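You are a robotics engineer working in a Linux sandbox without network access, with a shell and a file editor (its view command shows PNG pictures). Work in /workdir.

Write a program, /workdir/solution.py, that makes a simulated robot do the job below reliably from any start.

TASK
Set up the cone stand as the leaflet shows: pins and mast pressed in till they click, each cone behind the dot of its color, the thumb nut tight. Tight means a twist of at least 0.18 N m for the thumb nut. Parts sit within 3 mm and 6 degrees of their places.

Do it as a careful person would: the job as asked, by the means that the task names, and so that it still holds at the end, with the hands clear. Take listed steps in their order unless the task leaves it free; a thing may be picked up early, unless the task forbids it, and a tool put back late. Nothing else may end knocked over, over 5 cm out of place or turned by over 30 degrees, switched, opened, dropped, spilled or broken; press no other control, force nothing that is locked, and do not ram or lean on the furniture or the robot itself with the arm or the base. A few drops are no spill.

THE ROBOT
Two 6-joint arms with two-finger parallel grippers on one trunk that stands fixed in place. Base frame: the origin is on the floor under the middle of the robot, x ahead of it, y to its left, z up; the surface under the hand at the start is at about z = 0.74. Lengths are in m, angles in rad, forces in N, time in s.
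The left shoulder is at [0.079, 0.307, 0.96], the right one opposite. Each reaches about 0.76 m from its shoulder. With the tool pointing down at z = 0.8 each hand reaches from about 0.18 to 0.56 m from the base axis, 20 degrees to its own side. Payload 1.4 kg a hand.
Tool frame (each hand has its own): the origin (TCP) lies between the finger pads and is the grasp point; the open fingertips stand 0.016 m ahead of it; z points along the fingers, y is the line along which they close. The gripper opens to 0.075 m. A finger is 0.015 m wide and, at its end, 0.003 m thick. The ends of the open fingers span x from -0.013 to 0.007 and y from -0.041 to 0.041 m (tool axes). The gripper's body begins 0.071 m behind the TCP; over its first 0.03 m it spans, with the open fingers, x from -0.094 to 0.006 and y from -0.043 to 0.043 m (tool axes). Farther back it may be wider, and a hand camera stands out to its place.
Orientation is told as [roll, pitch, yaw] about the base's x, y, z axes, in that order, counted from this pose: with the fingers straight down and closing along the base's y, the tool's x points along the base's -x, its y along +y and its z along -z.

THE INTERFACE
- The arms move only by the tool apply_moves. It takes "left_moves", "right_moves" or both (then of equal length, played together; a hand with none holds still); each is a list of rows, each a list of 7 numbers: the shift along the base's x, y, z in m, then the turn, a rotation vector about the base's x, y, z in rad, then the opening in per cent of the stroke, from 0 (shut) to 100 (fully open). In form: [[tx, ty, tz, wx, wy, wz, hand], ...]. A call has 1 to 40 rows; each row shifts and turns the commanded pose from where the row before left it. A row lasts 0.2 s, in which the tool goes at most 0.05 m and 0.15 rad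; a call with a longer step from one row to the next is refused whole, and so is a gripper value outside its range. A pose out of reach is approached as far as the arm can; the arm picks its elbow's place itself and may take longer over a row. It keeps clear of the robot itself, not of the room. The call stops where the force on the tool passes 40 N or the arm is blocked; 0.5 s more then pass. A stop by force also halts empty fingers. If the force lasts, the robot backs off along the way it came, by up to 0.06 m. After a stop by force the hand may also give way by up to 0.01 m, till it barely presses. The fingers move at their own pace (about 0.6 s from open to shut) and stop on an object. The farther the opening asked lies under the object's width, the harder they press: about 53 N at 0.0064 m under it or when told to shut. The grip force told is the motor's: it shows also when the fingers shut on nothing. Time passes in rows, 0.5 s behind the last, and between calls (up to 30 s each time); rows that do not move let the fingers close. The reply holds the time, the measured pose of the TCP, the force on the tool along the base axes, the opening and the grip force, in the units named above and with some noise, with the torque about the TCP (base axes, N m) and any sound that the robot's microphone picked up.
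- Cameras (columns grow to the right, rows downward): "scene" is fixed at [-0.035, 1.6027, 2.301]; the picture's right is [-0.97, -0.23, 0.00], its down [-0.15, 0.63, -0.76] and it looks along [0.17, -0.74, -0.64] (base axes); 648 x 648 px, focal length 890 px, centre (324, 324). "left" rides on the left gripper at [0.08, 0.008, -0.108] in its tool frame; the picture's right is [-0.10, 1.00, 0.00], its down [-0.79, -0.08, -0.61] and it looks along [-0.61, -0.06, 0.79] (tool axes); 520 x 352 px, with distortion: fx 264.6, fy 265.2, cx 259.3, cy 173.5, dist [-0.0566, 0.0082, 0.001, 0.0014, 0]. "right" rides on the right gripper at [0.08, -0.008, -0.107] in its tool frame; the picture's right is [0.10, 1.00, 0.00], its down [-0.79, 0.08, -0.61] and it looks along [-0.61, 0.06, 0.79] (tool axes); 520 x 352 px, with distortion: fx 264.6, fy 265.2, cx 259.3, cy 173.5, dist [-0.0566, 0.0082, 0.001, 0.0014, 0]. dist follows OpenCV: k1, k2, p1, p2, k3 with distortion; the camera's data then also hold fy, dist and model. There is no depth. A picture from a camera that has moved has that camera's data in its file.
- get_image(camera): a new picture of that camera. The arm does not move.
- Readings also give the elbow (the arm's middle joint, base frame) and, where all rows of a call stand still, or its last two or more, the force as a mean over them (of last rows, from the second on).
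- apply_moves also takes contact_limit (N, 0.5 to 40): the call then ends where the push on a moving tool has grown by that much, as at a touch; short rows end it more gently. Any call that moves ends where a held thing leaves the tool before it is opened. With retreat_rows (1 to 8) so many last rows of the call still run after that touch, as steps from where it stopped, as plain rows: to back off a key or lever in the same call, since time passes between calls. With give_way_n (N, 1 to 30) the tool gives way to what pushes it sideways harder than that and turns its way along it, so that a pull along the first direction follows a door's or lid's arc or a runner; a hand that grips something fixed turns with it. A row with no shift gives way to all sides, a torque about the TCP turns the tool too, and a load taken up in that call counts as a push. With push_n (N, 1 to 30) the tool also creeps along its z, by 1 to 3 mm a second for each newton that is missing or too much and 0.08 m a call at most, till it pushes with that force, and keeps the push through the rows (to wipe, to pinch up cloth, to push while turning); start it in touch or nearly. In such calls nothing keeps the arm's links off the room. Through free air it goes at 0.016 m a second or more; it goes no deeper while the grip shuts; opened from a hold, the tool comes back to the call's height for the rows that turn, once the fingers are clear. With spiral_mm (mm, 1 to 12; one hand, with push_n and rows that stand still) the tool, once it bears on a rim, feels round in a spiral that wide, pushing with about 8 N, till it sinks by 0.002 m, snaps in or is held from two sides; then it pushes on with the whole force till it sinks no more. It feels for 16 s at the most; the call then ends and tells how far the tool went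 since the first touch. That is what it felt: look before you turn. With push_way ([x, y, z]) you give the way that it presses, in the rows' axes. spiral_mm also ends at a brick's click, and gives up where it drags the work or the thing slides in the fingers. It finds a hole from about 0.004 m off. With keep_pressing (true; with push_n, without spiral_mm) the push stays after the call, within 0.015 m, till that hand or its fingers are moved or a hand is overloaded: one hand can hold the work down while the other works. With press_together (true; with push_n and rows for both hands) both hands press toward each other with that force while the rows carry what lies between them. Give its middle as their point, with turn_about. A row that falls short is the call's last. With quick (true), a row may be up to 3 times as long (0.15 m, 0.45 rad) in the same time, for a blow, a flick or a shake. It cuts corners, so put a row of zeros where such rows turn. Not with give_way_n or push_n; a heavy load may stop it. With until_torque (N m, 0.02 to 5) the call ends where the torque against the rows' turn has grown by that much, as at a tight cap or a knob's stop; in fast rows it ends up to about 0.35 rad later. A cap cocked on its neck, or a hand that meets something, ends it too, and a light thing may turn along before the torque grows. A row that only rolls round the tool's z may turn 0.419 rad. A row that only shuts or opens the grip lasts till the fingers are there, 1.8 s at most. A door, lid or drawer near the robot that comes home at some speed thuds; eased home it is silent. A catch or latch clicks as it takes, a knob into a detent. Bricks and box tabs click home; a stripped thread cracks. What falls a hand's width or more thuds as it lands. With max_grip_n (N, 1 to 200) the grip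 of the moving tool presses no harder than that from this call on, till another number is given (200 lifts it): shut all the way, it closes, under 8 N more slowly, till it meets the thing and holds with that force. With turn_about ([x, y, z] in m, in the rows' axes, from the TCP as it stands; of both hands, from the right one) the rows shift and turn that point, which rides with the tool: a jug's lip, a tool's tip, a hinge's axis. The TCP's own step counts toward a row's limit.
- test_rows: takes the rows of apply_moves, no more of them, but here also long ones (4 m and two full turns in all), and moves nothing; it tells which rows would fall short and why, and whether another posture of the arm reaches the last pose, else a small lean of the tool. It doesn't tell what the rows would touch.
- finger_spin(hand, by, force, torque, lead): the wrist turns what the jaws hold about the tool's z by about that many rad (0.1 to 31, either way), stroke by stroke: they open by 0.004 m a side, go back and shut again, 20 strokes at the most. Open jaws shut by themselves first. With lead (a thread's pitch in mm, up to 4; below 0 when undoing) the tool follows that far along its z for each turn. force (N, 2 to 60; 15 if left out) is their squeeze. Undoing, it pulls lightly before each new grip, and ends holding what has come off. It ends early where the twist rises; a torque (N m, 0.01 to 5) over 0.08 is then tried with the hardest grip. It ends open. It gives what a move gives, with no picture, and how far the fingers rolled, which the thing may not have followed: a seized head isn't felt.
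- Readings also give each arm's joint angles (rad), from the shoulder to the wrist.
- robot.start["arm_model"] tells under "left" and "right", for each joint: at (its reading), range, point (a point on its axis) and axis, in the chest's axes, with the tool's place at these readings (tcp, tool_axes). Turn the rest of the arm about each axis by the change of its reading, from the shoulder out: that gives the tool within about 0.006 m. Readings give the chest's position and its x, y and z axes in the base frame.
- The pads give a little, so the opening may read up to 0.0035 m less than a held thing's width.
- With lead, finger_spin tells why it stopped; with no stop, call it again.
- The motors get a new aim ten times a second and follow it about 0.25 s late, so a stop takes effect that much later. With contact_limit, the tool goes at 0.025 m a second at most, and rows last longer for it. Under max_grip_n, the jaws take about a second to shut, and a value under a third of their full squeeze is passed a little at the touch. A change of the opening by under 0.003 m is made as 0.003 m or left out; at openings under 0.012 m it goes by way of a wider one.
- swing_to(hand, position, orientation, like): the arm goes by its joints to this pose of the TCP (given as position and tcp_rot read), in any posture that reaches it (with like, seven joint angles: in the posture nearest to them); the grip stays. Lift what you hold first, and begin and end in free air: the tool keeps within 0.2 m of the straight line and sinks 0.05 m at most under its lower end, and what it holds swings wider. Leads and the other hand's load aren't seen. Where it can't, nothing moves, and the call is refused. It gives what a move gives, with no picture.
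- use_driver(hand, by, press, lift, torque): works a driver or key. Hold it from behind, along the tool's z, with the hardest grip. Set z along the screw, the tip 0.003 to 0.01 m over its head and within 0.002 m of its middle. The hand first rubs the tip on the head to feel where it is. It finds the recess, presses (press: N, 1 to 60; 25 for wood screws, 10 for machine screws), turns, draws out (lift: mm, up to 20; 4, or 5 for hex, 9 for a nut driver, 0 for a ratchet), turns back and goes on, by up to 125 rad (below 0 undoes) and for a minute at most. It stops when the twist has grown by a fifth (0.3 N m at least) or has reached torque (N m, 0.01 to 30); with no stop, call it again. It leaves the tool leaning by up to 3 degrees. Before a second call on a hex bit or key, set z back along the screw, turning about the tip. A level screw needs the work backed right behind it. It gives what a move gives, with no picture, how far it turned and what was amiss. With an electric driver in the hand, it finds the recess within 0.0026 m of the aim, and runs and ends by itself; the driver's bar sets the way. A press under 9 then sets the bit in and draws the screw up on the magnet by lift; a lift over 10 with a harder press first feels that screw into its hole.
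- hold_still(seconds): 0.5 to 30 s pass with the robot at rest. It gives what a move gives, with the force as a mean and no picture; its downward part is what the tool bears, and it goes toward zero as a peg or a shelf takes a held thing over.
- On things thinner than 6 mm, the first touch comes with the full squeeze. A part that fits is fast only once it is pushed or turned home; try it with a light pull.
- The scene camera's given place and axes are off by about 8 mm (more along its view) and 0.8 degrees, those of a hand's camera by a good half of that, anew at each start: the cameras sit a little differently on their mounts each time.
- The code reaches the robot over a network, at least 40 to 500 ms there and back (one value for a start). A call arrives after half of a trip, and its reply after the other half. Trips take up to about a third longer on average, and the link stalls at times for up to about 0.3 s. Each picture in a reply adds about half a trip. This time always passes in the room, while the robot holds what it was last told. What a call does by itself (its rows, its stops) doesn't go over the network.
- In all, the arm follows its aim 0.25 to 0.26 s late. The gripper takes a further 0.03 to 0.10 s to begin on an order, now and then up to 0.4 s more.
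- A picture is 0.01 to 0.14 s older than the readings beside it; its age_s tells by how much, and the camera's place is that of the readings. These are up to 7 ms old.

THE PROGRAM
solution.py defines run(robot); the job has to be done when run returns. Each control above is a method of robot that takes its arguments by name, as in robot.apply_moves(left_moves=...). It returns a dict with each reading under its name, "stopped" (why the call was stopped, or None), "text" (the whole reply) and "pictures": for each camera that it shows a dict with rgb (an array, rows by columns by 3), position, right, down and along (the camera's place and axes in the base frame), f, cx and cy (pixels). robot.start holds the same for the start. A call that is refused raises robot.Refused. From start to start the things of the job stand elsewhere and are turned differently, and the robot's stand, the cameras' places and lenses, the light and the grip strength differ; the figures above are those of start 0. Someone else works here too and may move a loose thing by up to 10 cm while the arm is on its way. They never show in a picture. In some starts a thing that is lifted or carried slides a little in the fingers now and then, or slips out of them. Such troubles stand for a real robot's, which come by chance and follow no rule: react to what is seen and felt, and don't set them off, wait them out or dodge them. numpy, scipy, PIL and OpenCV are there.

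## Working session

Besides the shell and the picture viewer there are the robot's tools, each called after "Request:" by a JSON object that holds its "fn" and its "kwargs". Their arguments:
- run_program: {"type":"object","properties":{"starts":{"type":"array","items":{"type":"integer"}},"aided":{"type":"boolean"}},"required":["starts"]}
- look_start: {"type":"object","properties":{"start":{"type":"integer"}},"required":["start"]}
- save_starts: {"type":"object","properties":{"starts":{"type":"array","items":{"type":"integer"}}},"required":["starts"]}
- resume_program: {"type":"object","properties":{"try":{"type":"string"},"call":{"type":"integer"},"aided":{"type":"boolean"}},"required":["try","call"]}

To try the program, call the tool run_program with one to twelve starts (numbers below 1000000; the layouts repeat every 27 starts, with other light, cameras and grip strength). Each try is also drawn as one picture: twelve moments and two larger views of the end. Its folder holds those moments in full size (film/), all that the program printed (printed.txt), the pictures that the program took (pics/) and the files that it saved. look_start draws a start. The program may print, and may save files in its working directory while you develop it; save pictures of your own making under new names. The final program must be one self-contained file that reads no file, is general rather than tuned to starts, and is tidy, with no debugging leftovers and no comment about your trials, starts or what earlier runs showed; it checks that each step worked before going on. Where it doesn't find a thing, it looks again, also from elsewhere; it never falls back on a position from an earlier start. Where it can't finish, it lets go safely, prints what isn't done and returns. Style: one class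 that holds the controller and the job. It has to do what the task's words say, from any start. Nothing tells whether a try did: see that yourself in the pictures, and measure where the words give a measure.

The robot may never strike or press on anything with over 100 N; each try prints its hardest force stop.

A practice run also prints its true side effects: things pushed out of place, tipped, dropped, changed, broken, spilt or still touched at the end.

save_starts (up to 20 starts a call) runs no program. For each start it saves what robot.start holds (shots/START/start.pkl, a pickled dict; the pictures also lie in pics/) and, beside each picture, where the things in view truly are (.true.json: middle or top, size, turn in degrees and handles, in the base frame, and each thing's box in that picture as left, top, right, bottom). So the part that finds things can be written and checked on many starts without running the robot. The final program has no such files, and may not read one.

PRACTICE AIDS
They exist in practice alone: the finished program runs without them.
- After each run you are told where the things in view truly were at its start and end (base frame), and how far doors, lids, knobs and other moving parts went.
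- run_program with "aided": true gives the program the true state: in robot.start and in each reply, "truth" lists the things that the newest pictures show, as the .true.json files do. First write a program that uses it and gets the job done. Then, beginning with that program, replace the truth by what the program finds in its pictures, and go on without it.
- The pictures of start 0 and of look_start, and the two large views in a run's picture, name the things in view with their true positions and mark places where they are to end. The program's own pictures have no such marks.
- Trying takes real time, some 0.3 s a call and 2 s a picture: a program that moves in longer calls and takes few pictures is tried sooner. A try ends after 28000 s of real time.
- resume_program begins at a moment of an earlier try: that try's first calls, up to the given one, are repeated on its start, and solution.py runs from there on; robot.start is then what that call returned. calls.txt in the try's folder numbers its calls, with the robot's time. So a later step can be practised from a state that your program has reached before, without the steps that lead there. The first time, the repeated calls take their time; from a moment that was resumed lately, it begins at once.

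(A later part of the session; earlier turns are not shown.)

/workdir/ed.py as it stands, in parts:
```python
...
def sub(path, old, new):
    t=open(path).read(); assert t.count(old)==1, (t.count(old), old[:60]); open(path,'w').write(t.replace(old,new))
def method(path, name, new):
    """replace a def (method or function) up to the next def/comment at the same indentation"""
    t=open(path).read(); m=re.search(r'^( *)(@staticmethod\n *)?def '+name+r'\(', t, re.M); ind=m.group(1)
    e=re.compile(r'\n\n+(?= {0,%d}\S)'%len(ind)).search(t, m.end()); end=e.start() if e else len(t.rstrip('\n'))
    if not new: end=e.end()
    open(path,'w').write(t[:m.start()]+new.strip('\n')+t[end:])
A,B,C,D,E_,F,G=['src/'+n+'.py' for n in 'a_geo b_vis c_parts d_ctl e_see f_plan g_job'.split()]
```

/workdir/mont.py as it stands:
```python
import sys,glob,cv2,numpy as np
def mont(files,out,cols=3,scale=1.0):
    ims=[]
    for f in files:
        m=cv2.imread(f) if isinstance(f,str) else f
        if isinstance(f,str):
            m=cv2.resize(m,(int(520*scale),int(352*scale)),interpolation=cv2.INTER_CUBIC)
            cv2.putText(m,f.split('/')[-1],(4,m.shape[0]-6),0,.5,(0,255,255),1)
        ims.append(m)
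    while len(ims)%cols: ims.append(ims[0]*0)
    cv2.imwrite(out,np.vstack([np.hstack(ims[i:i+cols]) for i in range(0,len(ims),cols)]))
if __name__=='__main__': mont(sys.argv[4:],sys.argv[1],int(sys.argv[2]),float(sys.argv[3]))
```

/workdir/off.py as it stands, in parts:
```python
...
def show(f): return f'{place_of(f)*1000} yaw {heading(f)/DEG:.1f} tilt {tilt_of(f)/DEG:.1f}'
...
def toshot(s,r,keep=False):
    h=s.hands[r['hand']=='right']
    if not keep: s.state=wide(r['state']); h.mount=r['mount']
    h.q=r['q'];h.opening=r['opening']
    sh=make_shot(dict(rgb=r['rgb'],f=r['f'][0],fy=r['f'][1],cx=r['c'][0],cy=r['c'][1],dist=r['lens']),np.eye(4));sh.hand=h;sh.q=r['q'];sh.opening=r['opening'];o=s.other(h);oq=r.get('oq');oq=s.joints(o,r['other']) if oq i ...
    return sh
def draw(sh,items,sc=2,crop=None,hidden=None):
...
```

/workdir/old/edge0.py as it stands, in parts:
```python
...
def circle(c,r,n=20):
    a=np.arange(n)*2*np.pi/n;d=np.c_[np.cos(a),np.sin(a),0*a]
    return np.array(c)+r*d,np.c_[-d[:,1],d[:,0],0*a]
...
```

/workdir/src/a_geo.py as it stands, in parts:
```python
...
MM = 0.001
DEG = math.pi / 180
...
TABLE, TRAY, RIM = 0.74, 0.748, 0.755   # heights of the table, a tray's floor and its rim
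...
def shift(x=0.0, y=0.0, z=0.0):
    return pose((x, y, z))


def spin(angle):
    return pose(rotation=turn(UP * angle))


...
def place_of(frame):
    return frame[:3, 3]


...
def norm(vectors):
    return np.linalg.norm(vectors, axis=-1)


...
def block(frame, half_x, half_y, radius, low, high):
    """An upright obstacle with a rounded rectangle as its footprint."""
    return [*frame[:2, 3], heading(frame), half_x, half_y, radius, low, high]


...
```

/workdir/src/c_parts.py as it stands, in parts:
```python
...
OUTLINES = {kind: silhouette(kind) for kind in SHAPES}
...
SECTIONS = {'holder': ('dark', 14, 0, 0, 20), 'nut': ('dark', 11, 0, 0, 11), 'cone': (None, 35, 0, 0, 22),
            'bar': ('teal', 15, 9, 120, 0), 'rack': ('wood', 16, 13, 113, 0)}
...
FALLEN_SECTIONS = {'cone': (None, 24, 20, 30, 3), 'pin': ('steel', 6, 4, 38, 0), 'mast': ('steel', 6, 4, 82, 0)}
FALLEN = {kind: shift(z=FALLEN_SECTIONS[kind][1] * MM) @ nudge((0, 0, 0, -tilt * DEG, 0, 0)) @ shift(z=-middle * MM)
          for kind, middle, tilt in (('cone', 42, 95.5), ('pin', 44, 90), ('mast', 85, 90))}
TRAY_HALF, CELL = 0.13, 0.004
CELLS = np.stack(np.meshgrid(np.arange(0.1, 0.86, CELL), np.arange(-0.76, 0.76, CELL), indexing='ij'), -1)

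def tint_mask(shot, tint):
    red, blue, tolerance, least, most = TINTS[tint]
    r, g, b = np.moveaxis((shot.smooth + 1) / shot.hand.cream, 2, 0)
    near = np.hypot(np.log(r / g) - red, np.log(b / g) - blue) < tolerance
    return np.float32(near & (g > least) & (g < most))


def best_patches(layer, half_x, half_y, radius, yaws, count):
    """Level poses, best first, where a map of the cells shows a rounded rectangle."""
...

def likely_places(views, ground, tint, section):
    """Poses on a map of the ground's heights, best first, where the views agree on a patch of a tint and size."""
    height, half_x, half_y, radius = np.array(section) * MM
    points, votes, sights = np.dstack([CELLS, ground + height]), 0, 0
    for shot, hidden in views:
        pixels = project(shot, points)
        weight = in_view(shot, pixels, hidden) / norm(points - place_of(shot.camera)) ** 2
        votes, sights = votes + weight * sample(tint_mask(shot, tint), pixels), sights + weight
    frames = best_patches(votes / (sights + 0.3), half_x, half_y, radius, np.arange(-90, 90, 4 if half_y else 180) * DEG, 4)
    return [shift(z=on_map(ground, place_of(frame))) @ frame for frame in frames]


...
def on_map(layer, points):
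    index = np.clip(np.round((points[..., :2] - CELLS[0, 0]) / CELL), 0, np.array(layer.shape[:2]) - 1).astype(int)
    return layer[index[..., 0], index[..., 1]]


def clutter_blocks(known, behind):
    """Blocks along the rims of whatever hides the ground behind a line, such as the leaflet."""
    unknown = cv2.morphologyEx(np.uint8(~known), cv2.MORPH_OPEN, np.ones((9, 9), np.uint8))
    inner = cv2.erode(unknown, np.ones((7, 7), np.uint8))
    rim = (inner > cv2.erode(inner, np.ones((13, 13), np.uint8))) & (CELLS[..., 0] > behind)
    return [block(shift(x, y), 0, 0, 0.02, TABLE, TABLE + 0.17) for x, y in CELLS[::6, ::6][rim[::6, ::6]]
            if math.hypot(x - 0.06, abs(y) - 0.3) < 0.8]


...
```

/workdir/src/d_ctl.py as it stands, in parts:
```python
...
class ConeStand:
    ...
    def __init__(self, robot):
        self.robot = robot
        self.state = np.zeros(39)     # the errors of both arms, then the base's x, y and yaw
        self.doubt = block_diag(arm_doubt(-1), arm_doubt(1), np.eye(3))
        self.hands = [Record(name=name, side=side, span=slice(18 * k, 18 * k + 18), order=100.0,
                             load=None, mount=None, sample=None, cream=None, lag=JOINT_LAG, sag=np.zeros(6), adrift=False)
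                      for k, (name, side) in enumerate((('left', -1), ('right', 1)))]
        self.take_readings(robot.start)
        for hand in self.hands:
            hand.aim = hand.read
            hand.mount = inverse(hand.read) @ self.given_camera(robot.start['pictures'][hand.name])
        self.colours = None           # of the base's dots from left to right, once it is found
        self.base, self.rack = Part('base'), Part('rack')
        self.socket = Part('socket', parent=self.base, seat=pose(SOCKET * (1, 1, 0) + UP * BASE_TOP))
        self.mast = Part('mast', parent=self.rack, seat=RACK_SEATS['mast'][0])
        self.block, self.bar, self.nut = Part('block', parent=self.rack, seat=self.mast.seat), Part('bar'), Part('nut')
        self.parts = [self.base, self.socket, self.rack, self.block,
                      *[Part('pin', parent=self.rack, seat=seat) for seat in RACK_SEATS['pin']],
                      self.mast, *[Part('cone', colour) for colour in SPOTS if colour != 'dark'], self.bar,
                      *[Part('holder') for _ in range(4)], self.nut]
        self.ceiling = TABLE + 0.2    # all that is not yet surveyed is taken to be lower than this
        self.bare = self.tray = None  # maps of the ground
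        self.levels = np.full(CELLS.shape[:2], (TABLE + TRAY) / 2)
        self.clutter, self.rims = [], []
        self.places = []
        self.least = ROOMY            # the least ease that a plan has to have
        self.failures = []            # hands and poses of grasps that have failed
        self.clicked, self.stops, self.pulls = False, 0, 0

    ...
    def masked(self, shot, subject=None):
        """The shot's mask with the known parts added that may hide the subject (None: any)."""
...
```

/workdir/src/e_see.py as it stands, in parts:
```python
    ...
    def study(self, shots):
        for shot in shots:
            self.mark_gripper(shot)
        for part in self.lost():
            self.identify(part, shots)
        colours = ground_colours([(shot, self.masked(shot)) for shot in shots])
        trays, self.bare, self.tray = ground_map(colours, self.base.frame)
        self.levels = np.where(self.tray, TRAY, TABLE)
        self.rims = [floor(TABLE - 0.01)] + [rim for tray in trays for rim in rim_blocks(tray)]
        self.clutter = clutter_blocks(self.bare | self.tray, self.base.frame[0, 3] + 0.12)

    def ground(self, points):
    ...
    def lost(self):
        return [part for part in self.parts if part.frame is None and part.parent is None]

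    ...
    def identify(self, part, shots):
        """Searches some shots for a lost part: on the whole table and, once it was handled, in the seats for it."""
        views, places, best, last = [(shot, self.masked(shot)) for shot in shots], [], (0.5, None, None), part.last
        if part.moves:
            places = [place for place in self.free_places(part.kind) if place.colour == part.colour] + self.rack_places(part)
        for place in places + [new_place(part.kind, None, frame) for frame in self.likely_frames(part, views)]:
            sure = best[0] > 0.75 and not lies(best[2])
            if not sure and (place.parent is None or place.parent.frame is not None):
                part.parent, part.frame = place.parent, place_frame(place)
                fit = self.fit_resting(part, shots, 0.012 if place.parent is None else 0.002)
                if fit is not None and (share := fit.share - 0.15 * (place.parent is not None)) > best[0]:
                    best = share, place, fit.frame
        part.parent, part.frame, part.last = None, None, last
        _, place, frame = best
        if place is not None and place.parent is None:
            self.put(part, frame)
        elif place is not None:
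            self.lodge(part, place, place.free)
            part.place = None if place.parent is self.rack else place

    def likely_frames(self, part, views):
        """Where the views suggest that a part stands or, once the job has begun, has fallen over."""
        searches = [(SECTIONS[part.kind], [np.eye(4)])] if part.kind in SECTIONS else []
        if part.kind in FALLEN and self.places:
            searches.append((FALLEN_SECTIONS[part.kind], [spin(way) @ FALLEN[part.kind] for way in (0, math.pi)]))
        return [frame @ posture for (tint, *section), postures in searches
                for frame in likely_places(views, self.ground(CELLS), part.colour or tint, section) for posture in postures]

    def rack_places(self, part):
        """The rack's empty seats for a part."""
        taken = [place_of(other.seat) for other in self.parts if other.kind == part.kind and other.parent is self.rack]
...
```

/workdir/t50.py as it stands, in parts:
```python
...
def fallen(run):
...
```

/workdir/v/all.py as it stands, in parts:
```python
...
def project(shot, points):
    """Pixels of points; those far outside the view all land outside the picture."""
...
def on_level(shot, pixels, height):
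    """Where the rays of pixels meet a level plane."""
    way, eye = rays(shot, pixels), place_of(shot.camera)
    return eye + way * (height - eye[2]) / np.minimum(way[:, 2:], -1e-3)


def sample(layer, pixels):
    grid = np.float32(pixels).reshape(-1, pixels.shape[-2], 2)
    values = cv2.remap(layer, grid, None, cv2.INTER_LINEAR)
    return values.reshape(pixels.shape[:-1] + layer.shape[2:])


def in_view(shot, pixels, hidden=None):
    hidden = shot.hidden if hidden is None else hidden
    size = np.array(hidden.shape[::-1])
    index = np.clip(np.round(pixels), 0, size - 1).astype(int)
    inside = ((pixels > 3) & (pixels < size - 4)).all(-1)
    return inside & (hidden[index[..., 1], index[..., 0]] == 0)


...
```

```bash
cd /workdir && ls runs | tail -30; cat off.py; cat x7.py; time python3 t51.py '033_*'
```

```text
031_start36
031_start37
031_start38
031_start39
031_start41
031_start43
031_start44
031_start58
031_start59
031_start80
032_start110
032_start117
032_start119
032_start120
032_start124
032_start126
032_start128
032_start130
032_start131
032_start132
032_start133
032_start134
033_start1
033_start10
033_start13
033_start14
033_start3
033_start5
033_start7
033_start8
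import pickle,json,glob,sys,time,__main__
import os;_src=''.join(open(f).read() for f in sorted(glob.glob('/workdir/src/[a-z]_*.py')));open(f'/workdir/v/all{os.getpid()}','w').write(_src);os.replace(f'/workdir/v/all{os.getpid()}','/workdir/v/all.py');exec(compile(_src,'/workdir/v/all.py','exec'))
from shots import load
from mont import mont
np.set_printoptions(precision=1, suppress=True, linewidth=170)
def show(f): return f'{place_of(f)*1000} yaw {heading(f)/DEG:.1f} tilt {tilt_of(f)/DEG:.1f}'
def wide(x): return x.copy() if len(x)==39 else np.r_[x[:15],0,0,0,x[15:30],0,0,0,x[30:]]
def widen(s):
    if len(s.state)==33:
        s.state=wide(s.state);k=np.r_[0:15,18:33,36:39];d=np.eye(39)*1e-12;d[np.ix_(k,k)]=s.doubt;s.doubt=d
        for i,h in enumerate(s.hands): h.span=slice(18*i,18*i+18)
def stand(run):
    class R: start=pickle.load(open(f'shots/{int(run.split("start")[1])%27}/start.pkl','rb'))
    return ConeStand(R)
def toshot(s,r,keep=False):
    h=s.hands[r['hand']=='right']
    if not keep: s.state=wide(r['state']); h.mount=r['mount']
    h.q=r['q'];h.opening=r['opening']
    sh=make_shot(dict(rgb=r['rgb'],f=r['f'][0],fy=r['f'][1],cx=r['c'][0],cy=r['c'][1],dist=r['lens']),np.eye(4));sh.hand=h;sh.q=r['q'];sh.opening=r['opening'];o=s.other(h);oq=r.get('oq');oq=s.joints(o,r['other']) if oq is None else oq;o.q=oq;o.opening=r.get('oo',.075);sh.other=(o,oq,o.opening);s.mark_gripper(sh);sh.rec=r
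    return sh
def draw(sh,items,sc=2,crop=None,hidden=None):
    m=cv2.resize(sh.rgb[...,::-1].copy(),None,fx=sc,fy=sc,interpolation=cv2.INTER_CUBIC)
    for frame,outline,col in items:
        _,px,_,_=trace(sh,frame,outline)
        for p,v in zip(px,in_view(sh,px,hidden)):
            if v: cv2.circle(m,tuple(np.int32((p+.5)*sc-.5+.5)),1,col,-1) if sc>2.5 else m.__setitem__((int((p[1]+.5)*sc),int((p[0]+.5)*sc)),col)
    if crop is not None:
        u,v,r=crop;M=np.float32([[1,0,-(u-r)*sc],[0,1,-(v-r)*sc]]).round();m=cv2.warpAffine(m,M,(int(2*r*sc),int(2*r*sc)))
    return m
KINDS = {'spool pin': 'pin', 'square mast': 'mast', 'cone holder': 'holder', 'thread guide bar': 'bar', 'thumb nut': 'nut'}
def tparts(truth):
    out=[]
    for t in truth or ():
        kind='cone' if t['name'].endswith('thread cone') else KINDS.get(t['name'])
        if kind:
            p=Part(kind,t['name'].split()[0] if kind=='cone' else None);p.frame=shift(*t['centre'])@spin((t['yaw']+90)*DEG)@shift(z=-t['size'][2]/2);p.tilt=t['tilt'];out.append(p)
    return out
def residuals(sh,frame,outline,hidden=None,reach=3):
    pts,px,n,sd=trace(sh,frame,outline);o,c=find_edges(sh,px,n,sd,reach);v=in_view(sh,px,hidden)&(c>.08)
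    d=carry(inverse(sh.camera),pts)[:,2]
    return carry(inverse(frame),pts)[v]*1000,(o*d/265*1000)[v],(n)[v]
import os
def survey_runs(): return [r for r in sorted(os.listdir('runs')) if r[:3] in('017','018','019') and os.path.getsize(f'runs/{r}/log.pkl')>3e6]
def load_survey(run,tags=('first','high','survey')):
    s=stand(run);L=load(run)['shots'];last=[r for r in L if r['tag']=='low'][0]
    s.state=wide(last['state']);s.colours=['yellow','green','red','blue'];s.put(s.base,on_table(*s.state[-3:]))
    for r in L: s.hands[r['hand']=='right'].mount=r['mount']
    shots=[toshot(s,r,True) for r in L if r['tag'] in tags]
    for h in s.hands: h.cream=np.median([np.median(sample(sh.smooth,px)[in_view(sh,px)],0) for sh in shots if sh.hand is h for px in[project(sh,carry(s.base.frame,PLAIN))] if in_view(sh,px).sum()>8],0)
    T={}
    for r in L:
        for t in r['truth']: T[t['name'],tuple(np.round(t['centre'][:2],2))]=t
    b=[t for t in T.values() if 'stand base' in t['name']][0]
    G=s.base.frame@inverse(shift(*b['centre'][:2],TABLE)@spin((b['yaw']+90)*DEG))
    P=tparts(T.values())
    for p in P: p.frame=G@p.frame
    return s,shots,P
def true_things(k):
    T={}
    for c in('scene','left','right'):
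        for th in json.load(open(f'shots/{k}/pics/000_{c}.true.json'))['things']: T[(th['name'],tuple(th['centre']))]=th
    return list(T.values())
def true_stand(k):
    s=stand(f'start{k}');T=true_things(k);P=tparts(T);s.colours=['yellow','green','red','blue'];s.ceiling=TRAY;s.places=s.all_places();s.rims=[floor(.7)]
    b=[t for t in T if 'stand base' in t['name']][0];s.put(s.base,shift(*b['centre'][:2],TABLE)@spin((b['yaw']+90)*DEG))
    pins=sorted([place_of(p.frame) for p in P if p.kind=='pin'],key=lambda p:p[1]);d=pins[-1]-pins[0]
    s.put(s.rack,shift(*np.mean(pins,0)[:2],TRAY)@spin(math.atan2(-d[0],d[1])))
    for p in s.lost():
        c=[q for q in P if q.kind==p.kind and q.colour==p.colour]
        if c: P.remove(c[0]);f=c[0].frame;s.put(p,f@spin(wrap(heading(f),math.pi)-heading(f)))
        else: s.parts.remove(p)
    for h in s.hands: h.q=s.joints(h,hand_pose((0.24,-0.45*h.side,1.03),-0.6*h.side,20*DEG));h.aim=h.read=s.tool(h)
    return s
def load_sv(k):
    s=stand(f'start{k}');s.__dict__.update(pickle.load(open(f'v/sv_start{k}.pkl','rb')));widen(s);s.block=s.parts[3];s.ceiling=TRAY;s.places=s.all_places();s.rims=s.rims or [floor(.7)]
    for p in s.parts: p.place=None;p.refits=0;p.moves=0
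    for h in s.hands: h.q=s.joints(h,hand_pose((0.24,-0.45*h.side,1.03),-0.6*h.side,20*DEG));h.aim=h.read=s.tool(h)
    return s
def topmap(s,sc=1):
    m=np.zeros(s.bare.shape+(3,),np.uint8);m[s.bare]=(90,140,170);m[s.tray]=(150,120,100)
    pts=np.c_[CELLS.reshape(-1,2)]
    for b in s.blocks():
        x,y,yaw,hx,hy,r,lo,hi=b;d=pts-(x,y)
        ins=np.hypot(np.maximum(abs(d@(math.cos(yaw),math.sin(yaw)))-hx,0),np.maximum(abs(d@(-math.sin(yaw),math.cos(yaw)))-hy,0))<=r
        ins=ins.reshape(m.shape[:2]);m[ins]=m[ins]*.4+np.array((255,255,255) if hi<.77 and hy>.14 else (0,0,200))*.6
    return cv2.resize(m[::-1,::-1],None,fx=sc,fy=sc,interpolation=cv2.INTER_NEAREST)
__main__.Part=Part
import types
sys.modules['partmod']=types.ModuleType('partmod');sys.modules['partmod'].Part=Part
def from_cp(path):  # noqa
    s=stand(path.split('/')[1]);s.__dict__.update(pickle.load(open(path,'rb')));widen(s);s.block=s.parts[3];s.failures=getattr(s,"failures",[]);s.levels=np.where(s.tray,TRAY,TABLE);return s
def at_shot(s,r):
    s.state=wide(r['state'])
    for h,m in zip(s.hands,r['mounts']): h.mount=m;h.load=None
    for p,d in zip(s.parts,r['parts']):
        p.frame,p.seat,p.grip,p.done=d['frame'],d['seat'],d['grip'],d['done'];p.hold=d.get('hold',p.grip);p.doubt=d.get("doubt");p.parent=None if d['parent'] is None else s.parts[d['parent']]
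        p.hand=d['hand'] and s.hands[d['hand']=='right']
        if p.hand: p.hand.load=p
    sh=toshot(s,r);sh.hand.cream=r['cream'];return sh

# drop experiment: parts are let go on their way, then the table is photographed
def run(robot):
    s = Dev(robot); rng = np.random.default_rng(int(abs(robot.start['left_position'][0]) * 1e4) + int(robot.start['pictures']['left']['rgb'][::50, ::50].sum()))
    try:
        s.survey(); s.checkpoint('00_start')
        for kind in ('cone', 'cone', 'pin', 'pin', 'mast', 'bar'):
            try:
                if kind == 'bar': s.mast.parent = None; s.put(s.mast, place_frame(s.places[0]))
                parts = [p for p in s.parts if p.kind == kind and p.frame is not None]; part = parts[rng.integers(len(parts))]
                place = [q for q in s.free_places(kind) if q.colour == part.colour]; place = place[rng.integers(len(place))]
                plan = s.next_plan([part], [place])
                if plan.ease == 0: s.note('no plan', kind); continue
                s.take(plan); hand = plan.hand; angle = max((e := s.settings(hand, part, part.grip, place)), key=e.get) * DEG
                def apply(hand, rows, aim, **o):
                    k = int(rng.uniform(0.05, 0.75) * len(rows)); s.note('DROP', kind, k, len(rows)); hand.order = 100.0; hand.load = part.hand = None; s.forget(part); del s.apply
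                    return s.apply(hand, rows[:k] + [r[:6] + [100.0] for r in rows[k:]], aim, **o)
                s.apply = apply
                s.travel(hand, s.seated(part, place, angle, place.entry + 0.035))
                s.stay(hand, 5); s.park(hand)
            except RuntimeError as e:
                s.note('TROUBLE', repr(e)); s.__dict__.pop('apply', None)
                try: s.recover()
                except RuntimeError: pass
        s.mast.frame = None; s.tag = 'search'; s.checkpoint('01_fallen')
        for hand in s.hands:
            s.park(s.other(hand))
            for view in HIGH_VIEWS + MORE_VIEWS: s.high_view(hand, *view)
        s.park(hand); s.checkpoint('02_seen')
    except Exception as e: print('CRASH', repr(e)); s.note('CRASH', traceback.format_exc())
    finally: s.save()
start1 pin k 2 err [160. -35. -10.] tilt 97/90 dir -79 share 0.85 1s 
start1 pin k 2 err [210. -41.  -4.] tilt 97/90 dir -102 share 0.78 1s 
start1 cone k 2 err [ 3. -1. -2.] tilt 101/95 dir 65 share 0.61 1s 
start1 cone k 2 err [0. 0. 1.] tilt 0/0 dir 37 share 0.86 1s 
start10 pin k 2 err [  81. -110.   -8.] tilt 90/90 dir -92 share 0.85 1s 
start10 pin k 2 err [ 187. -330.  -47.] tilt 90/0 dir -95 share 0.80 1s 
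start10 mast k 2 err [ 221. -241.   -5.] tilt 90/93 dir -91 share 0.71 1s 
start10 cone k 2 err [-4.  0.  0.] tilt 0/0 dir 73 share 0.97 0s 
start10 cone k 2 err [-4. -2. -0.] tilt 1/0 dir 29 share 0.90 0s 
start10 bar k 2 err [-0. -1.  0.] tilt 0/0 dir 39 share 0.98 1s 
start13 pin k 8 err [-5.  6.  1.] tilt 93/90 dir -94 share 0.71 3s 
start13 pin k 8 err [-6.  2. -2.] tilt 87/90 dir -95 share 0.87 3s 
start13 mast FALSE [655. 695. 746.]
start13 cone k 2 err [-3. -1.  1.] tilt 0/0 dir 77 share 0.89 0s 
start13 cone k 2 err [-2. -1.  0.] tilt 1/0 dir 55 share 0.88 0s 
start14 pin k 2 err [-14. -10. -39.] tilt 87/0 dir -91 share 0.80 1s 
start14 cone k 2 err [-4. -3.  1.] tilt 1/0 dir 23 share 0.78 1s 
start14 cone k 2 err [-2. -2.  1.] tilt 0/0 dir 18 share 0.93 0s 
start3 pin k 2 err [ 47. -23.  -7.] tilt 90/90 dir 100 share 0.84 1s 
start3 pin k 2 err [  62. -107.   -8.] tilt 90/90 dir -80 share 0.82 1s 
start3 mast k 2 err [ 51. -32.  -4.] tilt 91/93 dir -88 share 0.74 1s 
start3 cone k 2 err [ 2.  1. -5.] tilt 2/13 dir 90 share 0.55 1s 
start3 cone k 2 err [-1.  1.  2.] tilt 1/0 dir 30 share 0.89 0s 
start3 cone k 2 err [-1.  1.  1.] tilt 1/0 dir 26 share 0.92 0s 
start5 pin k 2 err [ 134. -127.  -48.] tilt 90/0 dir -75 share 1.00 1s 
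start5 pin k 2 err [ 160. -221.  -49.] tilt 86/0 dir -78 share 0.96 1s 
start5 mast k 2 err [  52. -151.    1.] tilt 90/90 dir 90 share 0.87 1s 
start5 cone k 2 err [-2. -0.  2.] tilt 1/0 dir 16 share 0.84 0s 
start5 cone k 2 err [-52.  68.  19.] tilt 0/13 dir 0 share 0.85 1s seat
start5 bar k 2 err [-0. -0.  0.] tilt 1/180 dir 67 share 0.74 2s 
start7 pin k 2 err [-8.  2.  3.] tilt 90/90 dir 39 share 0.63 1s 
start7 pin k 2 err [381.  64. -47.] tilt 90/0 dir -166 share 0.80 1s 
start7 cone k 2 err [-1. -0.  2.] tilt 0/0 dir 60 share 0.88 0s 
start7 cone k 4 err [ 2. -7. -2.] tilt 88/95 dir 95 share 0.83 2s 
start7 bar k 2 err [ 3. -1. -1.] tilt 14/0 dir 171 share 0.96 1s 
start8 pin k 2 err [ 55. -90.  -1.] tilt 90/90 dir -94 share 0.91 1s 
start8 pin k 2 err [-9. -5. -0.] tilt 90/90 dir -82 share 0.65 1s 
start8 mast k 2 err [ 167. -206.   -0.] tilt 87/90 dir -8 share 0.61 1s 
start8 cone k 4 err [ 3.  1. -8.] tilt 0/0 dir -46 share 0.58 1s 
start8 cone k 4 err [-6. -3.  2.] tilt 1/0 dir 62 share 0.68 1s 
start8 bar NOT FOUND []
real	0m55.456s
user	0m55.268s
sys	0m0.560s
```

```bash
cd /workdir && cat dev.py; cat fin.py; cat ed.py; cat sm.py
```

```text
import pickle, time, traceback, os, sys
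np.set_printoptions(precision=1, suppress=True, linewidth=250)
RESUME = {}; STOP = None; LIMIT = 2800; MAX_TROUBLES = 10
class Logged:
    def __init__(s, robot): s.r = robot; s.start = robot.start; s.Refused = robot.Refused; s.n = 0; s.first = 0; s.truth = robot.start.get('truth'); s.t = 0; s.calls = []; s.out = open('log.txt', 'w', buffering=1)
    def say(s, *a): print(f'[{s.n} t{s.t:.0f}]', *a, file=s.out)
    def __getattr__(s, name):
        def call(**k):
            s.n += 1
            if s.t > LIMIT: raise Stop
            r = getattr(s.r, name)(**k)
            if r.get('truth'): s.truth = r['truth']
            s.t = r.get('time_s', s.t)
            extra = [l for l in r['text'].split('\n') if l and not l.startswith(('time_s', 'left_', 'right_', 'chest', 'stops so far')) and 'joints allow' not in l]
            if extra and name != 'get_image': s.say('   >>', ' | '.join(extra)[:300])
            s.calls.append((s.n, name, {a: b for a, b in r.items() if a.startswith(('left_', 'right_', 'time'))}))
            return r
        return call
def show(f): return 'None' if f is None else f'{place_of(f)*1000} yaw {heading(f)/DEG:.1f} tilt {tilt_of(f)/DEG:.1f}'
KINDS = {'spool pin': 'pin', 'square mast': 'mast', 'cone holder': 'holder', 'thread guide bar': 'bar', 'thumb nut': 'nut'}
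class Stop(BaseException): pass
class Dev(ConeStand):
    def __init__(s, robot):
        s.shots = []; s.jpegs = []; s.tag = ''; s.resumed = False; s.troubles = []; s.count = 0; s.bt = None
        if len(robot.start.get('pictures', ())) == 3: super().__init__(Logged(robot))
        else:
            s.robot = Logged(robot); t = round(robot.start['time_s'], 1)
            path = min(RESUME, key=lambda p: abs(s.load(p)['time'] - t)); s.__dict__.update(s.load(path)); s.robot.n = s.robot.first = s.calls; s.resumed = True
    def load(s, path):
        class U(pickle.Unpickler):
            def find_class(u, m, n): return Part if n == 'Part' else super().find_class(m, n)
        return U(open(path, 'rb')).load()
    def note(s, *a): s.robot.say(*a)
    def state_copy(s): return [dict(kind=p.kind, colour=p.colour, frame=p.frame, seat=p.seat, parent=p.parent and s.parts.index(p.parent), hand=p.hand and p.hand.name, grip=p.grip, hold=p.hold, doubt=p.doubt, done=p.done, place=next((k for k, q in enumerate(s.places) if q is p.place), None)) for p in s.parts]
    def look(s, hand):
        shot = super().look(hand); o = s.other(hand)
        s.shots.append(dict(n=s.robot.n, file=s.robot.n + 1 - s.robot.first, tag=sys._getframe(1).f_code.co_name + ' ' + s.tag, hand=hand.name, q=hand.q, opening=hand.opening, state=s.state.copy(), mount=hand.mount, mounts=[h.mount for h in s.hands], camera=shot.camera,
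            tool=s.tool(hand), other=s.tool(o), oq=o.q, oo=o.opening, f=shot.focal, c=shot.centre, lens=shot.lens, truth=s.robot.truth, parts=s.state_copy(), cream=hand.cream))
        s.jpegs.append(cv2.imencode('.jpg', shot.rgb[..., ::-1], [cv2.IMWRITE_JPEG_QUALITY, 96, cv2.IMWRITE_JPEG_SAMPLING_FACTOR, cv2.IMWRITE_JPEG_SAMPLING_FACTOR_444])[1])
        b = [t for t in s.robot.truth or () if 'stand base' in t['name']]
        if b: s.bt = shift(*b[0]['centre'][:2], TABLE) @ spin((b[0]['yaw'] + 90) * DEG)
        return shot
    def error(s, part):
        if not s.robot.truth or s.bt is None or part.frame is None: return ''
        mid = carry(s.bt @ inverse(s.base.frame) @ part.frame, UP * SHAPES[part.kind][-1][-1] * MM / 2)
        c = [t for t in s.robot.truth if ('cone' if t['name'].endswith('thread cone') else KINDS.get(t['name'])) == part.kind]
        if not c: return ''
        t = min(c, key=lambda t: norm(mid - t['centre']))
        return f"ERR {(mid - t['centre']) * 1000} tilt {tilt_of(part.frame)/DEG:.1f}/{t['tilt']}"
    def survey(s):
        if s.resumed: return
        s.tag = 'survey'; super().survey(); s.note('base', show(s.base.frame), s.colours)
        for p in s.parts: s.note(' ', p.kind, p.colour or '', show(p.frame))
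    def persist(s, step, *a):
        s.count += 1; s.checkpoint(f'{s.count:02d}_' + (s.unfitted()[0].kind if s.unfitted() else 'end'))
        if STOP and STOP(s, a): raise Stop
        def logged(*a):
            try: return step(*a)
            except Exception as e:
                s.note('TROUBLE', repr(e), [f'{f.name}:{f.lineno}' for f in traceback.extract_tb(e.__traceback__)][1:]); s.troubles.append(e)
                if len(s.troubles) >= MAX_TROUBLES: raise Stop
                raise
        return super().persist(logged, *a)
    def recover(s):
        s.note('recover'); s.tag = 'recover'
        try: super().recover()
        except Exception as e:
            s.note('TROUBLE', repr(e), [f'{f.name}:{f.lineno}' for f in traceback.extract_tb(e.__traceback__)][1:]); raise
    def grasp(s, plan):
        s.tag = plan.part.kind; w = plan.way
        s.note('GRASP', plan.part.kind, plan.part.colour or '', plan.hand.name, f'az {w.azimuth/DEG:.0f} lean {w.lean/DEG:.0f} follow {w.follow} roll {w.roll/DEG:.0f} past {w.past*1000:.0f} ease {plan.ease:.2f}', show(plan.part.frame))
        g = super().grasp(plan); s.note(f'  shut {plan.hand.opening*1000:.1f}'); return g
    def fit_resting(s, part, shots, reach):
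        fit = super().fit_resting(part, shots, reach)
        if s.tag != 'survey' and sys._getframe(1).f_code.co_name != 'confirm':
            s.note('  fit', sys._getframe(2).f_code.co_name, part.kind, fit and f'{fit.share:.2f} d {(place_of(fit.frame) - place_of(part.frame)) * 1000} z {fit.frame[2,3]*1000:.1f} tilt {tilt_of(fit.frame)/DEG:.1f}')
        return fit
    def deliver(s, part, place):
        s.note('DELIVER', part.kind, place.parent and place.parent.kind, show(place_frame(place))); s.place = place; super().deliver(part, place)
    def scrub(s, part, goal, force):
        super().scrub(part, goal, force); f = s.tool(part.hand) @ part.grip
        s.note(f'  press scrub {force:.1f} at', (place_of(f) - place_of(place_frame(s.place))) * 1000, 'rot', gap(goal @ part.grip, f)[3:] / DEG)
    def measure(s, part, place=None, lookouts=(), most=1):
        super().measure(part, place, lookouts, most)
        if place: s.note('    at', gap(place_frame(s.place), part.frame)[:3] * 1000, s.error(part))
    def press(s, part, goal, forces, wiggle=0.0, quick=False):
        hand = part.hand
        try: super().press(part, goal, forces, wiggle, quick)
        finally:
            f = s.tool(hand) @ part.grip; g = gap(goal @ part.grip, f)
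            s.note(f'  press {max(forces):.0f} w{wiggle:.1f} aim {((goal @ part.grip)[2,3] - place_frame(s.place)[2,3])*1000:.1f} at', (place_of(f) - place_of(place_frame(s.place))) * 1000, 'rot', g[3:] / DEG, 'F', hand.force)
    def lookouts(s, part, place, seated):
        o = super().lookouts(part, place, seated); w = s.other(part.hand)
        s.note('  lookouts', [(place_of(t @ w.mount) - carry(place_frame(place), UP * place.entry)) * 1000 for t in o[0]], round(o[1], 2)); return o
    def confirm(s, part, hand):
        super().confirm(part, hand); s.note('  placed', part.done, s.error(part))
    def refit(s, part):
        s.note('REFIT', part.kind); s.place = part.place; super().refit(part)
    def softness(s, *a):
        v = super().softness(*a)
        if sys._getframe(1).f_code.co_name == 'press_home': s.note(f'  softness {v*1000:.1f}')
        return v
    def pull_base(s, goal):
        s.note('PULL', show(s.base.frame), '->', show(goal)); super().pull_base(goal); s.note('  base', show(s.base.frame))
    def checkpoint(s, name):
        s.calls = s.robot.n; s.time = s.robot.t
        d = {k: v for k, v in s.__dict__.items() if k not in ('robot', 'shots', 'resumed', 'jpegs')}; samples = [h.sample for h in s.hands]
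        for h in s.hands: h.sample = Record(camera=h.sample.camera, hidden=h.sample.hidden, focal=h.sample.focal, centre=h.sample.centre, lens=h.sample.lens)
        open(f'cp_{name}.pkl', 'wb').write(dumps(d)); s.note('checkpoint', name, 'call', s.robot.n, f'cpu {time.process_time():.0f}')
    def save(s):
        pickle.dump(dict(shots=s.shots, calls=s.robot.calls), open('log.pkl', 'wb'))
        for k in range(0, len(s.jpegs), 200): pickle.dump(s.jpegs[k:k + 200], open(f'jpegs{k // 200}.pkl', 'wb'))
import types
sys.modules['partmod'] = types.ModuleType('partmod'); sys.modules['partmod'].Part = Part; Part.__module__ = 'partmod'
dumps = pickle.dumps
def run(robot):
    s = Dev(robot)
    try: s.run()
    except Stop: pass
    except Exception as e: print('CRASH', repr(e)); s.note('CRASH', traceback.format_exc())
    finally: s.save()
import glob,re
t=''.join(open(f).read() for f in sorted(glob.glob('src/[a-z]_*.py')))
t=re.sub(r'    def note\(self, \*words\):\n        pass\n\n','',t)
t=re.sub(r'^ *self\.note\(.*\n','',t,flags=re.M)
assert 'note(' not in t
compile(t,'s','exec');open('solution.py','w').write(t);print(t.count('\n'),'lines, longest',max(map(len,t.split('\n'))))
import re
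def sub(path, old, new):
    t=open(path).read(); assert t.count(old)==1, (t.count(old), old[:60]); open(path,'w').write(t.replace(old,new))
def method(path, name, new):
    """replace a def (method or function) up to the next def/comment at the same indentation"""
    t=open(path).read(); m=re.search(r'^( *)(@staticmethod\n *)?def '+name+r'\(', t, re.M); ind=m.group(1)
    e=re.compile(r'\n\n+(?= {0,%d}\S)'%len(ind)).search(t, m.end()); end=e.start() if e else len(t.rstrip('\n'))
    if not new: end=e.end()
    open(path,'w').write(t[:m.start()]+new.strip('\n')+t[end:])
A,B,C,D,E_,F,G=['src/'+n+'.py' for n in 'a_geo b_vis c_parts d_ctl e_see f_plan g_job'.split()]
import sys,re,glob
# one line per delivery: strokes, measures, presses; troubles in full
for run in sorted(sum([glob.glob(f'runs/{a}') for a in sys.argv[1:]],[]),key=lambda r:(r[5:8],int(r.split('start')[1]))):
    print('==',run[5:]);cur=None;out=[]
    def flush():
        global cur
        if cur: out.append(f"{cur['k']}@{cur['n']}:m{cur['m']}p{cur['p']}"+(f"w{cur['w']}" if cur['w'] else '')+cur['e'])
        cur=None
    lastpress=False
    for l in open(run+'/log.txt'):
        m=re.match(r'\[(\d+) t(\d+)\] *(.*)',l)
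        if not m: continue
        n,t,x=m.groups()
        if x.startswith('GRASP'): flush();w=x.split();cur=dict(k=w[1][:4]+('L' if 'left' in w else 'R')+w[w.index('lean')+1],n=n,m=0,p=0,w=0,e='')
        elif x.startswith('DELIVER') and not cur: cur=dict(k='+'+x.split()[1][:4],n=n,m=0,p=0,w=0,e='')
        if x.startswith('DELIVER') and 'None' in x: cur['e']+='>ground'
        if cur and x.startswith('measure'): cur['m']+=1;cur['p']+=lastpress
        if cur and x.startswith('swing'): cur['w']+=1
        if not x.startswith(('wide','fit','>>')): lastpress=x.startswith('press')
        if x.startswith(('TROUBLE','CRASH')) and 'Stop()' not in x: flush();out.append(f"\n   !{n} t{t} "+re.sub(r"RuntimeError|'|; the commanded pose is now the measured one|:\d+",'',x[8:])[:170]+'\n  ')
        if x.startswith('>>') and 'heard' in x and 'snap' not in x: out.append(f'<{n} {x[3:40]}>')
    flush();print('  ',' '.join(out),'end t',t)
```

```bash
cd /workdir && cat > t52.py <<'EOF'
from t50 import *
np.set_printoptions(precision=0)
ims=[]
for run in sorted(glob.glob('runs/033_*')):
    s,R,T=fallen(run[5:]);shots=[toshot(s,r,True) for r in R]
    views=[(sh,s.masked(sh)) for sh in shots]
    ground=s.ground(CELLS)
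    points,votes,sights=np.dstack([CELLS,ground+.006]),0,0
    col=0
    for shot,hidden in views:
        px=project(shot,points);w=in_view(shot,px,hidden)/norm(points-place_of(shot.camera))**2
        votes=votes+w*sample(tint_mask(shot,'steel'),px);sights=sights+w;col=col+w[...,None]*sample(shot.smooth,px)
    v=votes/(sights+.3);col=np.uint8(col/(sights[...,None]+.3))[...,::-1]
    m=np.uint8(np.dstack([v*255,v*255,v*255]));m[...,2]=np.maximum(m[...,2],90*~(s.bare|s.tray))
    m=np.vstack([col[::-1,::-1],m[::-1,::-1]]).copy()
    for t in T:
        if t['tilt']>60 and t['size'][0]<.02:
            i,j=np.round((t['at'][:2]-CELLS[0,0])/CELL).astype(int);cv2.circle(m,(int(CELLS.shape[1]-1-j),int(2*CELLS.shape[0]-1-i)),14,(0,255,0),1)
            print(run[9:],t['name'],t['at']*1000)
    ims.append(m)
cv2.imwrite('v/a.png',np.vstack([np.hstack(ims[:4]),np.hstack(ims[4:])]))
EOF
python3 t52.py
```

```text
start1 spool pin [553. 100. 754.]
start1 spool pin [458.  29. 746.]
start10 spool pin [424. 252. 754.]
start10 spool pin [462. 276. 754.]
start10 square mast [501. 132. 750.]
start13 spool pin [405. -26. 746.]
start13 spool pin [569. -40. 767.]
start14 spool pin [683. 246. 749.]
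start3 spool pin [451. 106. 754.]
start3 spool pin [420. 136. 768.]
start3 square mast [502.  30. 750.]
start5 spool pin [397. 396. 770.]
start5 square mast [537.   7. 746.]
start7 spool pin [494.  57. 761.]
start7 spool pin [488.  67. 754.]
start8 spool pin [511. 182. 746.]
start8 spool pin [457. 139. 767.]
start8 square mast [562. 107. 746.]
```

View /workdir/v/a.png

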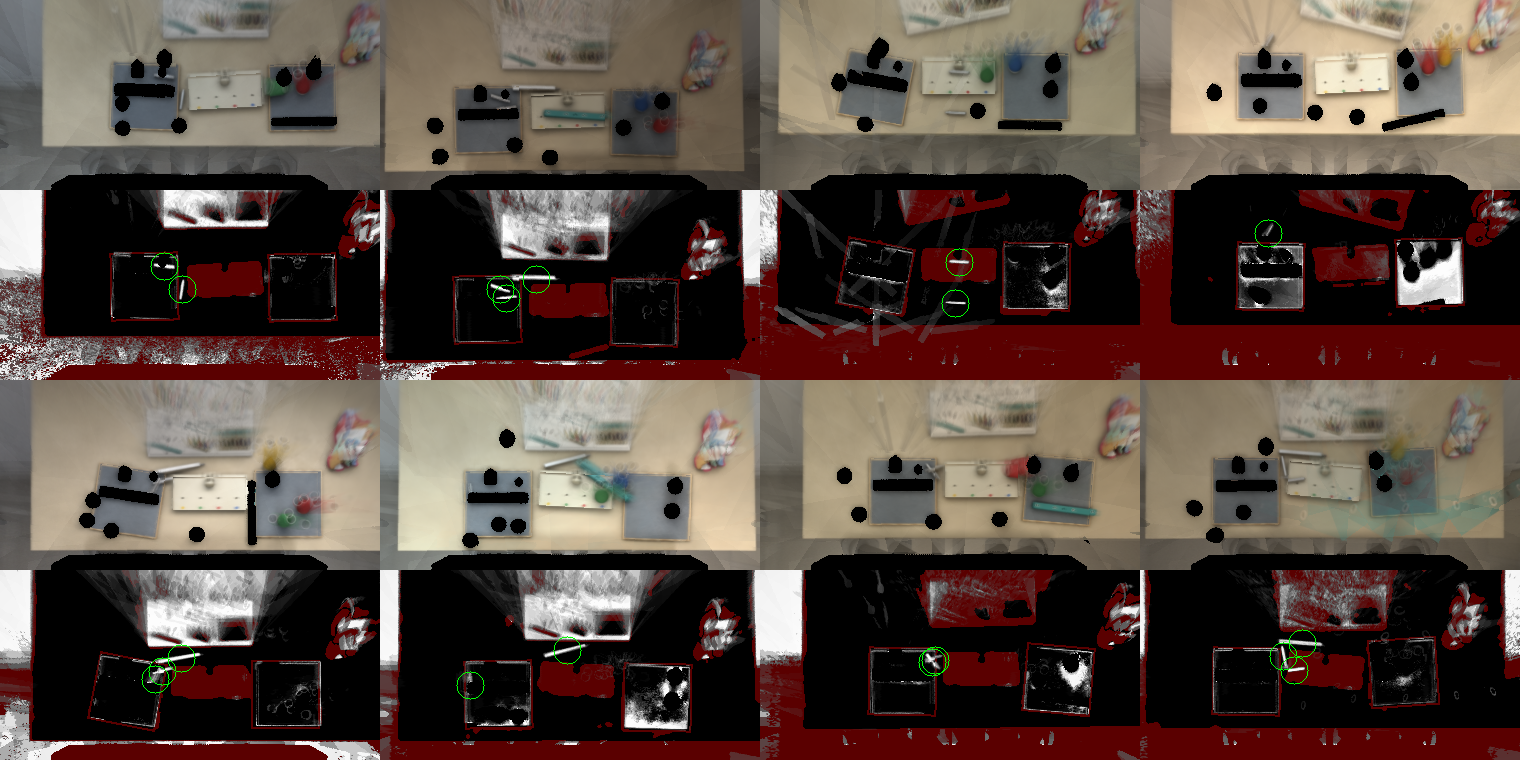

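```bash
cd /workdir && cat > e21.py <<'EOF'
from ed import *
method(C,'likely_places','''
def likely_places(views, ground, allowed, tint, section):
    """Poses on a map of the ground's heights, best first, where the views agree on a patch of a tint and size."""
    height, half_x, half_y, radius = np.array(section) * MM
    points, votes, sights = np.dstack([CELLS, ground + height]), 0, 0
    for shot, hidden in views:
        pixels = project(shot, points)
        weight = in_view(shot, pixels, hidden) / norm(points - place_of(shot.camera)) ** 2
        votes, sights = votes + weight * sample(tint_mask(shot, tint), pixels), sights + weight
    layer = np.float32(votes / (sights + 0.3))
    if tint == 'steel':    # wide patches of such a grey are something else
        layer = cv2.morphologyEx(layer, cv2.MORPH_TOPHAT, square(7))
    frames = best_patches(layer * allowed, half_x, half_y, radius, np.arange(-90, 90, 4 if half_y else 180) * DEG, 4)
    return [shift(z=on_map(ground, place_of(frame))) @ frame for frame in frames]
''')
sub(C,'''def tint_mask(shot, tint):''','''def square(size):
    return np.ones((size, size), np.uint8)


def tint_mask(shot, tint):''')
method(C,'clutter_blocks','''
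def clutter_blocks(unknown, behind):
    """Blocks along the rims of whatever hides the ground behind a line, such as the leaflet."""
    inner = cv2.erode(unknown, square(7))
    rim = (inner > cv2.erode(inner, square(13))) & (CELLS[..., 0] > behind)
    return [block(shift(x, y), 0, 0, 0.02, TABLE, TABLE + 0.17) for x, y in CELLS[::6, ::6][rim[::6, ::6]]
            if math.hypot(x - 0.06, abs(y) - 0.3) < 0.8]
''')
sub(E_,'''        self.clutter = clutter_blocks(self.bare | self.tray, self.base.frame[0, 3] + 0.12)
''','''        unknown = cv2.morphologyEx(np.uint8(~(self.bare | self.tray)), cv2.MORPH_OPEN, square(9))
        self.clutter = clutter_blocks(unknown, self.base.frame[0, 3] + 0.12)
        self.field = (cv2.dilate(unknown, square(7)) == 0) | (norm(CELLS - self.base.frame[:2, 3]) < 0.17)
''')
method(E_,'likely_frames','''
    def likely_frames(self, part, views):
        """Where the views suggest that a part stands or, once the job has begun, has fallen over."""
        searches = [(SECTIONS[part.kind], True, [np.eye(4)])] if part.kind in SECTIONS else []
        if part.kind in FALLEN and self.places:
            searches.append((FALLEN_SECTIONS[part.kind], self.field, [spin(way) @ FALLEN[part.kind] for way in (0, math.pi)]))
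        return [frame @ posture for (tint, *section), allowed, postures in searches
                for frame in likely_places(views, self.ground(CELLS), allowed, part.colour or tint, section)
                for posture in postures]
''')
sub(D,"self.bare = self.tray = None  # maps of the ground","self.bare = self.tray = self.field = None    # maps of the ground; the field is where parts can lie")
sub(G,"np.ones((7, 7), np.uint8)","square(7)")
EOF
python3 e21.py && sed -i 's/s.levels=np.where(s.tray,TRAY,TABLE);return s/s.levels=np.where(s.tray,TRAY,TABLE);s.field=(cv2.dilate(cv2.morphologyEx(np.uint8(~(s.bare|s.tray)),cv2.MORPH_OPEN,square(9)),square(7))==0)|(norm(CELLS-s.base.frame[:2,3])<.17) if s.field is None else s.field;[p.__dict__.setdefault("origin",None) for p in s.parts];return s/' off.py && time python3 t51.py '033_*' | grep -v cone
```

```text
start1 pin k 2 err [-2. 11. -0.] tilt 91/90 dir -9 share 0.81 1s 
start1 pin k 2 err [ 302. -357.   -2.] tilt 90/90 dir -23 share 0.85 0s 
start10 pin k 2 err [  81. -110.   -8.] tilt 90/90 dir -92 share 0.85 0s 
start10 pin k 2 err [ 187. -330.  -47.] tilt 90/0 dir -95 share 0.80 0s 
start10 mast k 2 err [  7. 102.  -5.] tilt 91/93 dir -86 share 0.55 1s 
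start10 bar k 2 err [-0. -1.  0.] tilt 0/0 dir 39 share 0.98 1s 
start13 pin k 4 err [-15.   1. -39.] tilt 89/0 dir 79 share 0.71 1s 
start13 pin k 4 err [-4.  3. -2.] tilt 93/90 dir -93 share 0.93 1s 
start13 mast FALSE [ 535. -463.  753.]
start14 pin k 2 err [-14. -10. -39.] tilt 87/0 dir -91 share 0.80 1s 
start3 pin k 2 err [ 47. -23.  -7.] tilt 90/90 dir 100 share 0.84 1s 
start3 pin k 2 err [  62. -107.   -8.] tilt 90/90 dir -80 share 0.82 1s 
start3 mast k 2 err [  52. -182.   -3.] tilt 88/93 dir 92 share 0.81 1s 
start5 pin k 2 err [ 134. -127.  -48.] tilt 90/0 dir -75 share 1.00 1s 
start5 pin k 2 err [ 160. -221.  -49.] tilt 86/0 dir -78 share 0.96 1s 
start5 mast k 2 err [  52. -198.    0.] tilt 92/90 dir -88 share 0.86 1s 
start5 bar k 2 err [-0. -0.  0.] tilt 1/180 dir 67 share 0.74 2s 
start7 pin k 2 err [-5.  6.  0.] tilt 90/90 dir 39 share 0.75 1s 
start7 pin k 2 err [381.  64. -47.] tilt 90/0 dir -166 share 0.80 1s 
start7 bar k 2 err [ 3. -1. -1.] tilt 14/0 dir 171 share 0.96 1s 
start8 pin k 2 err [ 55. -90.  -1.] tilt 90/90 dir -94 share 0.91 1s 
start8 pin k 2 err [-9. -5. -0.] tilt 90/90 dir -82 share 0.65 1s 
start8 mast k 2 err [-83.  83.  -3.] tilt 86/90 dir -168 share 0.46 1s 
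start8 bar NOT FOUND []
real	0m58.667s
user	0m58.557s
sys	0m0.452s
```

```bash
cd /workdir && cat > t53.py <<'EOF'
from t50 import *
np.set_printoptions(precision=0)
ims=[]
for run in ['runs/033_start%d'%k for k in (10,3,5,8)]:
    s,R,T=fallen(run[5:]);shots=[toshot(s,r,True) for r in R]
    p=[p for p in s.lost() if p.kind=='pin'][0]
    near=np.array(p.last);order=sorted(shots,key=lambda sh:norm((on_level(sh,np.array([[260,110.]]),TABLE)[0]-near)[:2]))
    fr=s.likely_frames(p,[(sh,s.masked(sh)) for sh in order[:2]])
    print(run,[show(f) for f in fr[::2]])
    s.identify(p,order[:2]);print('   ',show(p.frame))
    for sh in order[:2]: ims.append(draw(sh,[(f,OUTLINES['pin'],(0,255,0)) for f in fr[::2]]+[(p.frame,OUTLINES['pin'],(0,0,255))],1.4))
cv2.imwrite('v/a.png',np.vstack([np.hstack(ims[i:i+2]) for i in (0,2,4)]))
EOF
python3 t53.py
```

```text
runs/033_start10 ['[499.  80. 746.] yaw -6.0 tilt 90.0', '[499.  88. 746.] yaw -6.0 tilt 90.0', '[502.  68. 746.] yaw -2.0 tilt 90.0', '[502.  60. 746.] yaw -2.0 tilt 90.0']
    [506. 182. 746.] yaw 177.7 tilt 89.8
runs/033_start3 ['[520. -39. 746.] yaw 10.0 tilt 90.0', '[508.  37. 746.] yaw 10.0 tilt 90.0', '[524. -47. 746.] yaw 10.0 tilt 90.0', '[520. -31. 746.] yaw 10.0 tilt 90.0']
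    [505.  43. 747.] yaw 10.0 tilt 90.0
runs/033_start5 ['[534.  18. 746.] yaw 18.0 tilt 90.0', '[535.   9. 746.] yaw 14.0 tilt 90.0', '[547. -39. 746.] yaw 14.0 tilt 90.0', '[551. -55. 746.] yaw 14.0 tilt 90.0']
    [508. 108. 746.] yaw -164.9 tilt 90.0
runs/033_start8 ['[562.  52. 746.] yaw -2.0 tilt 90.0', '[562.  40. 746.] yaw -2.0 tilt 90.0', '[559.  32. 746.] yaw -6.0 tilt 90.0', '[562.  24. 746.] yaw -2.0 tilt 90.0']
    [568. 133. 745.] yaw 176.2 tilt 90.1
```

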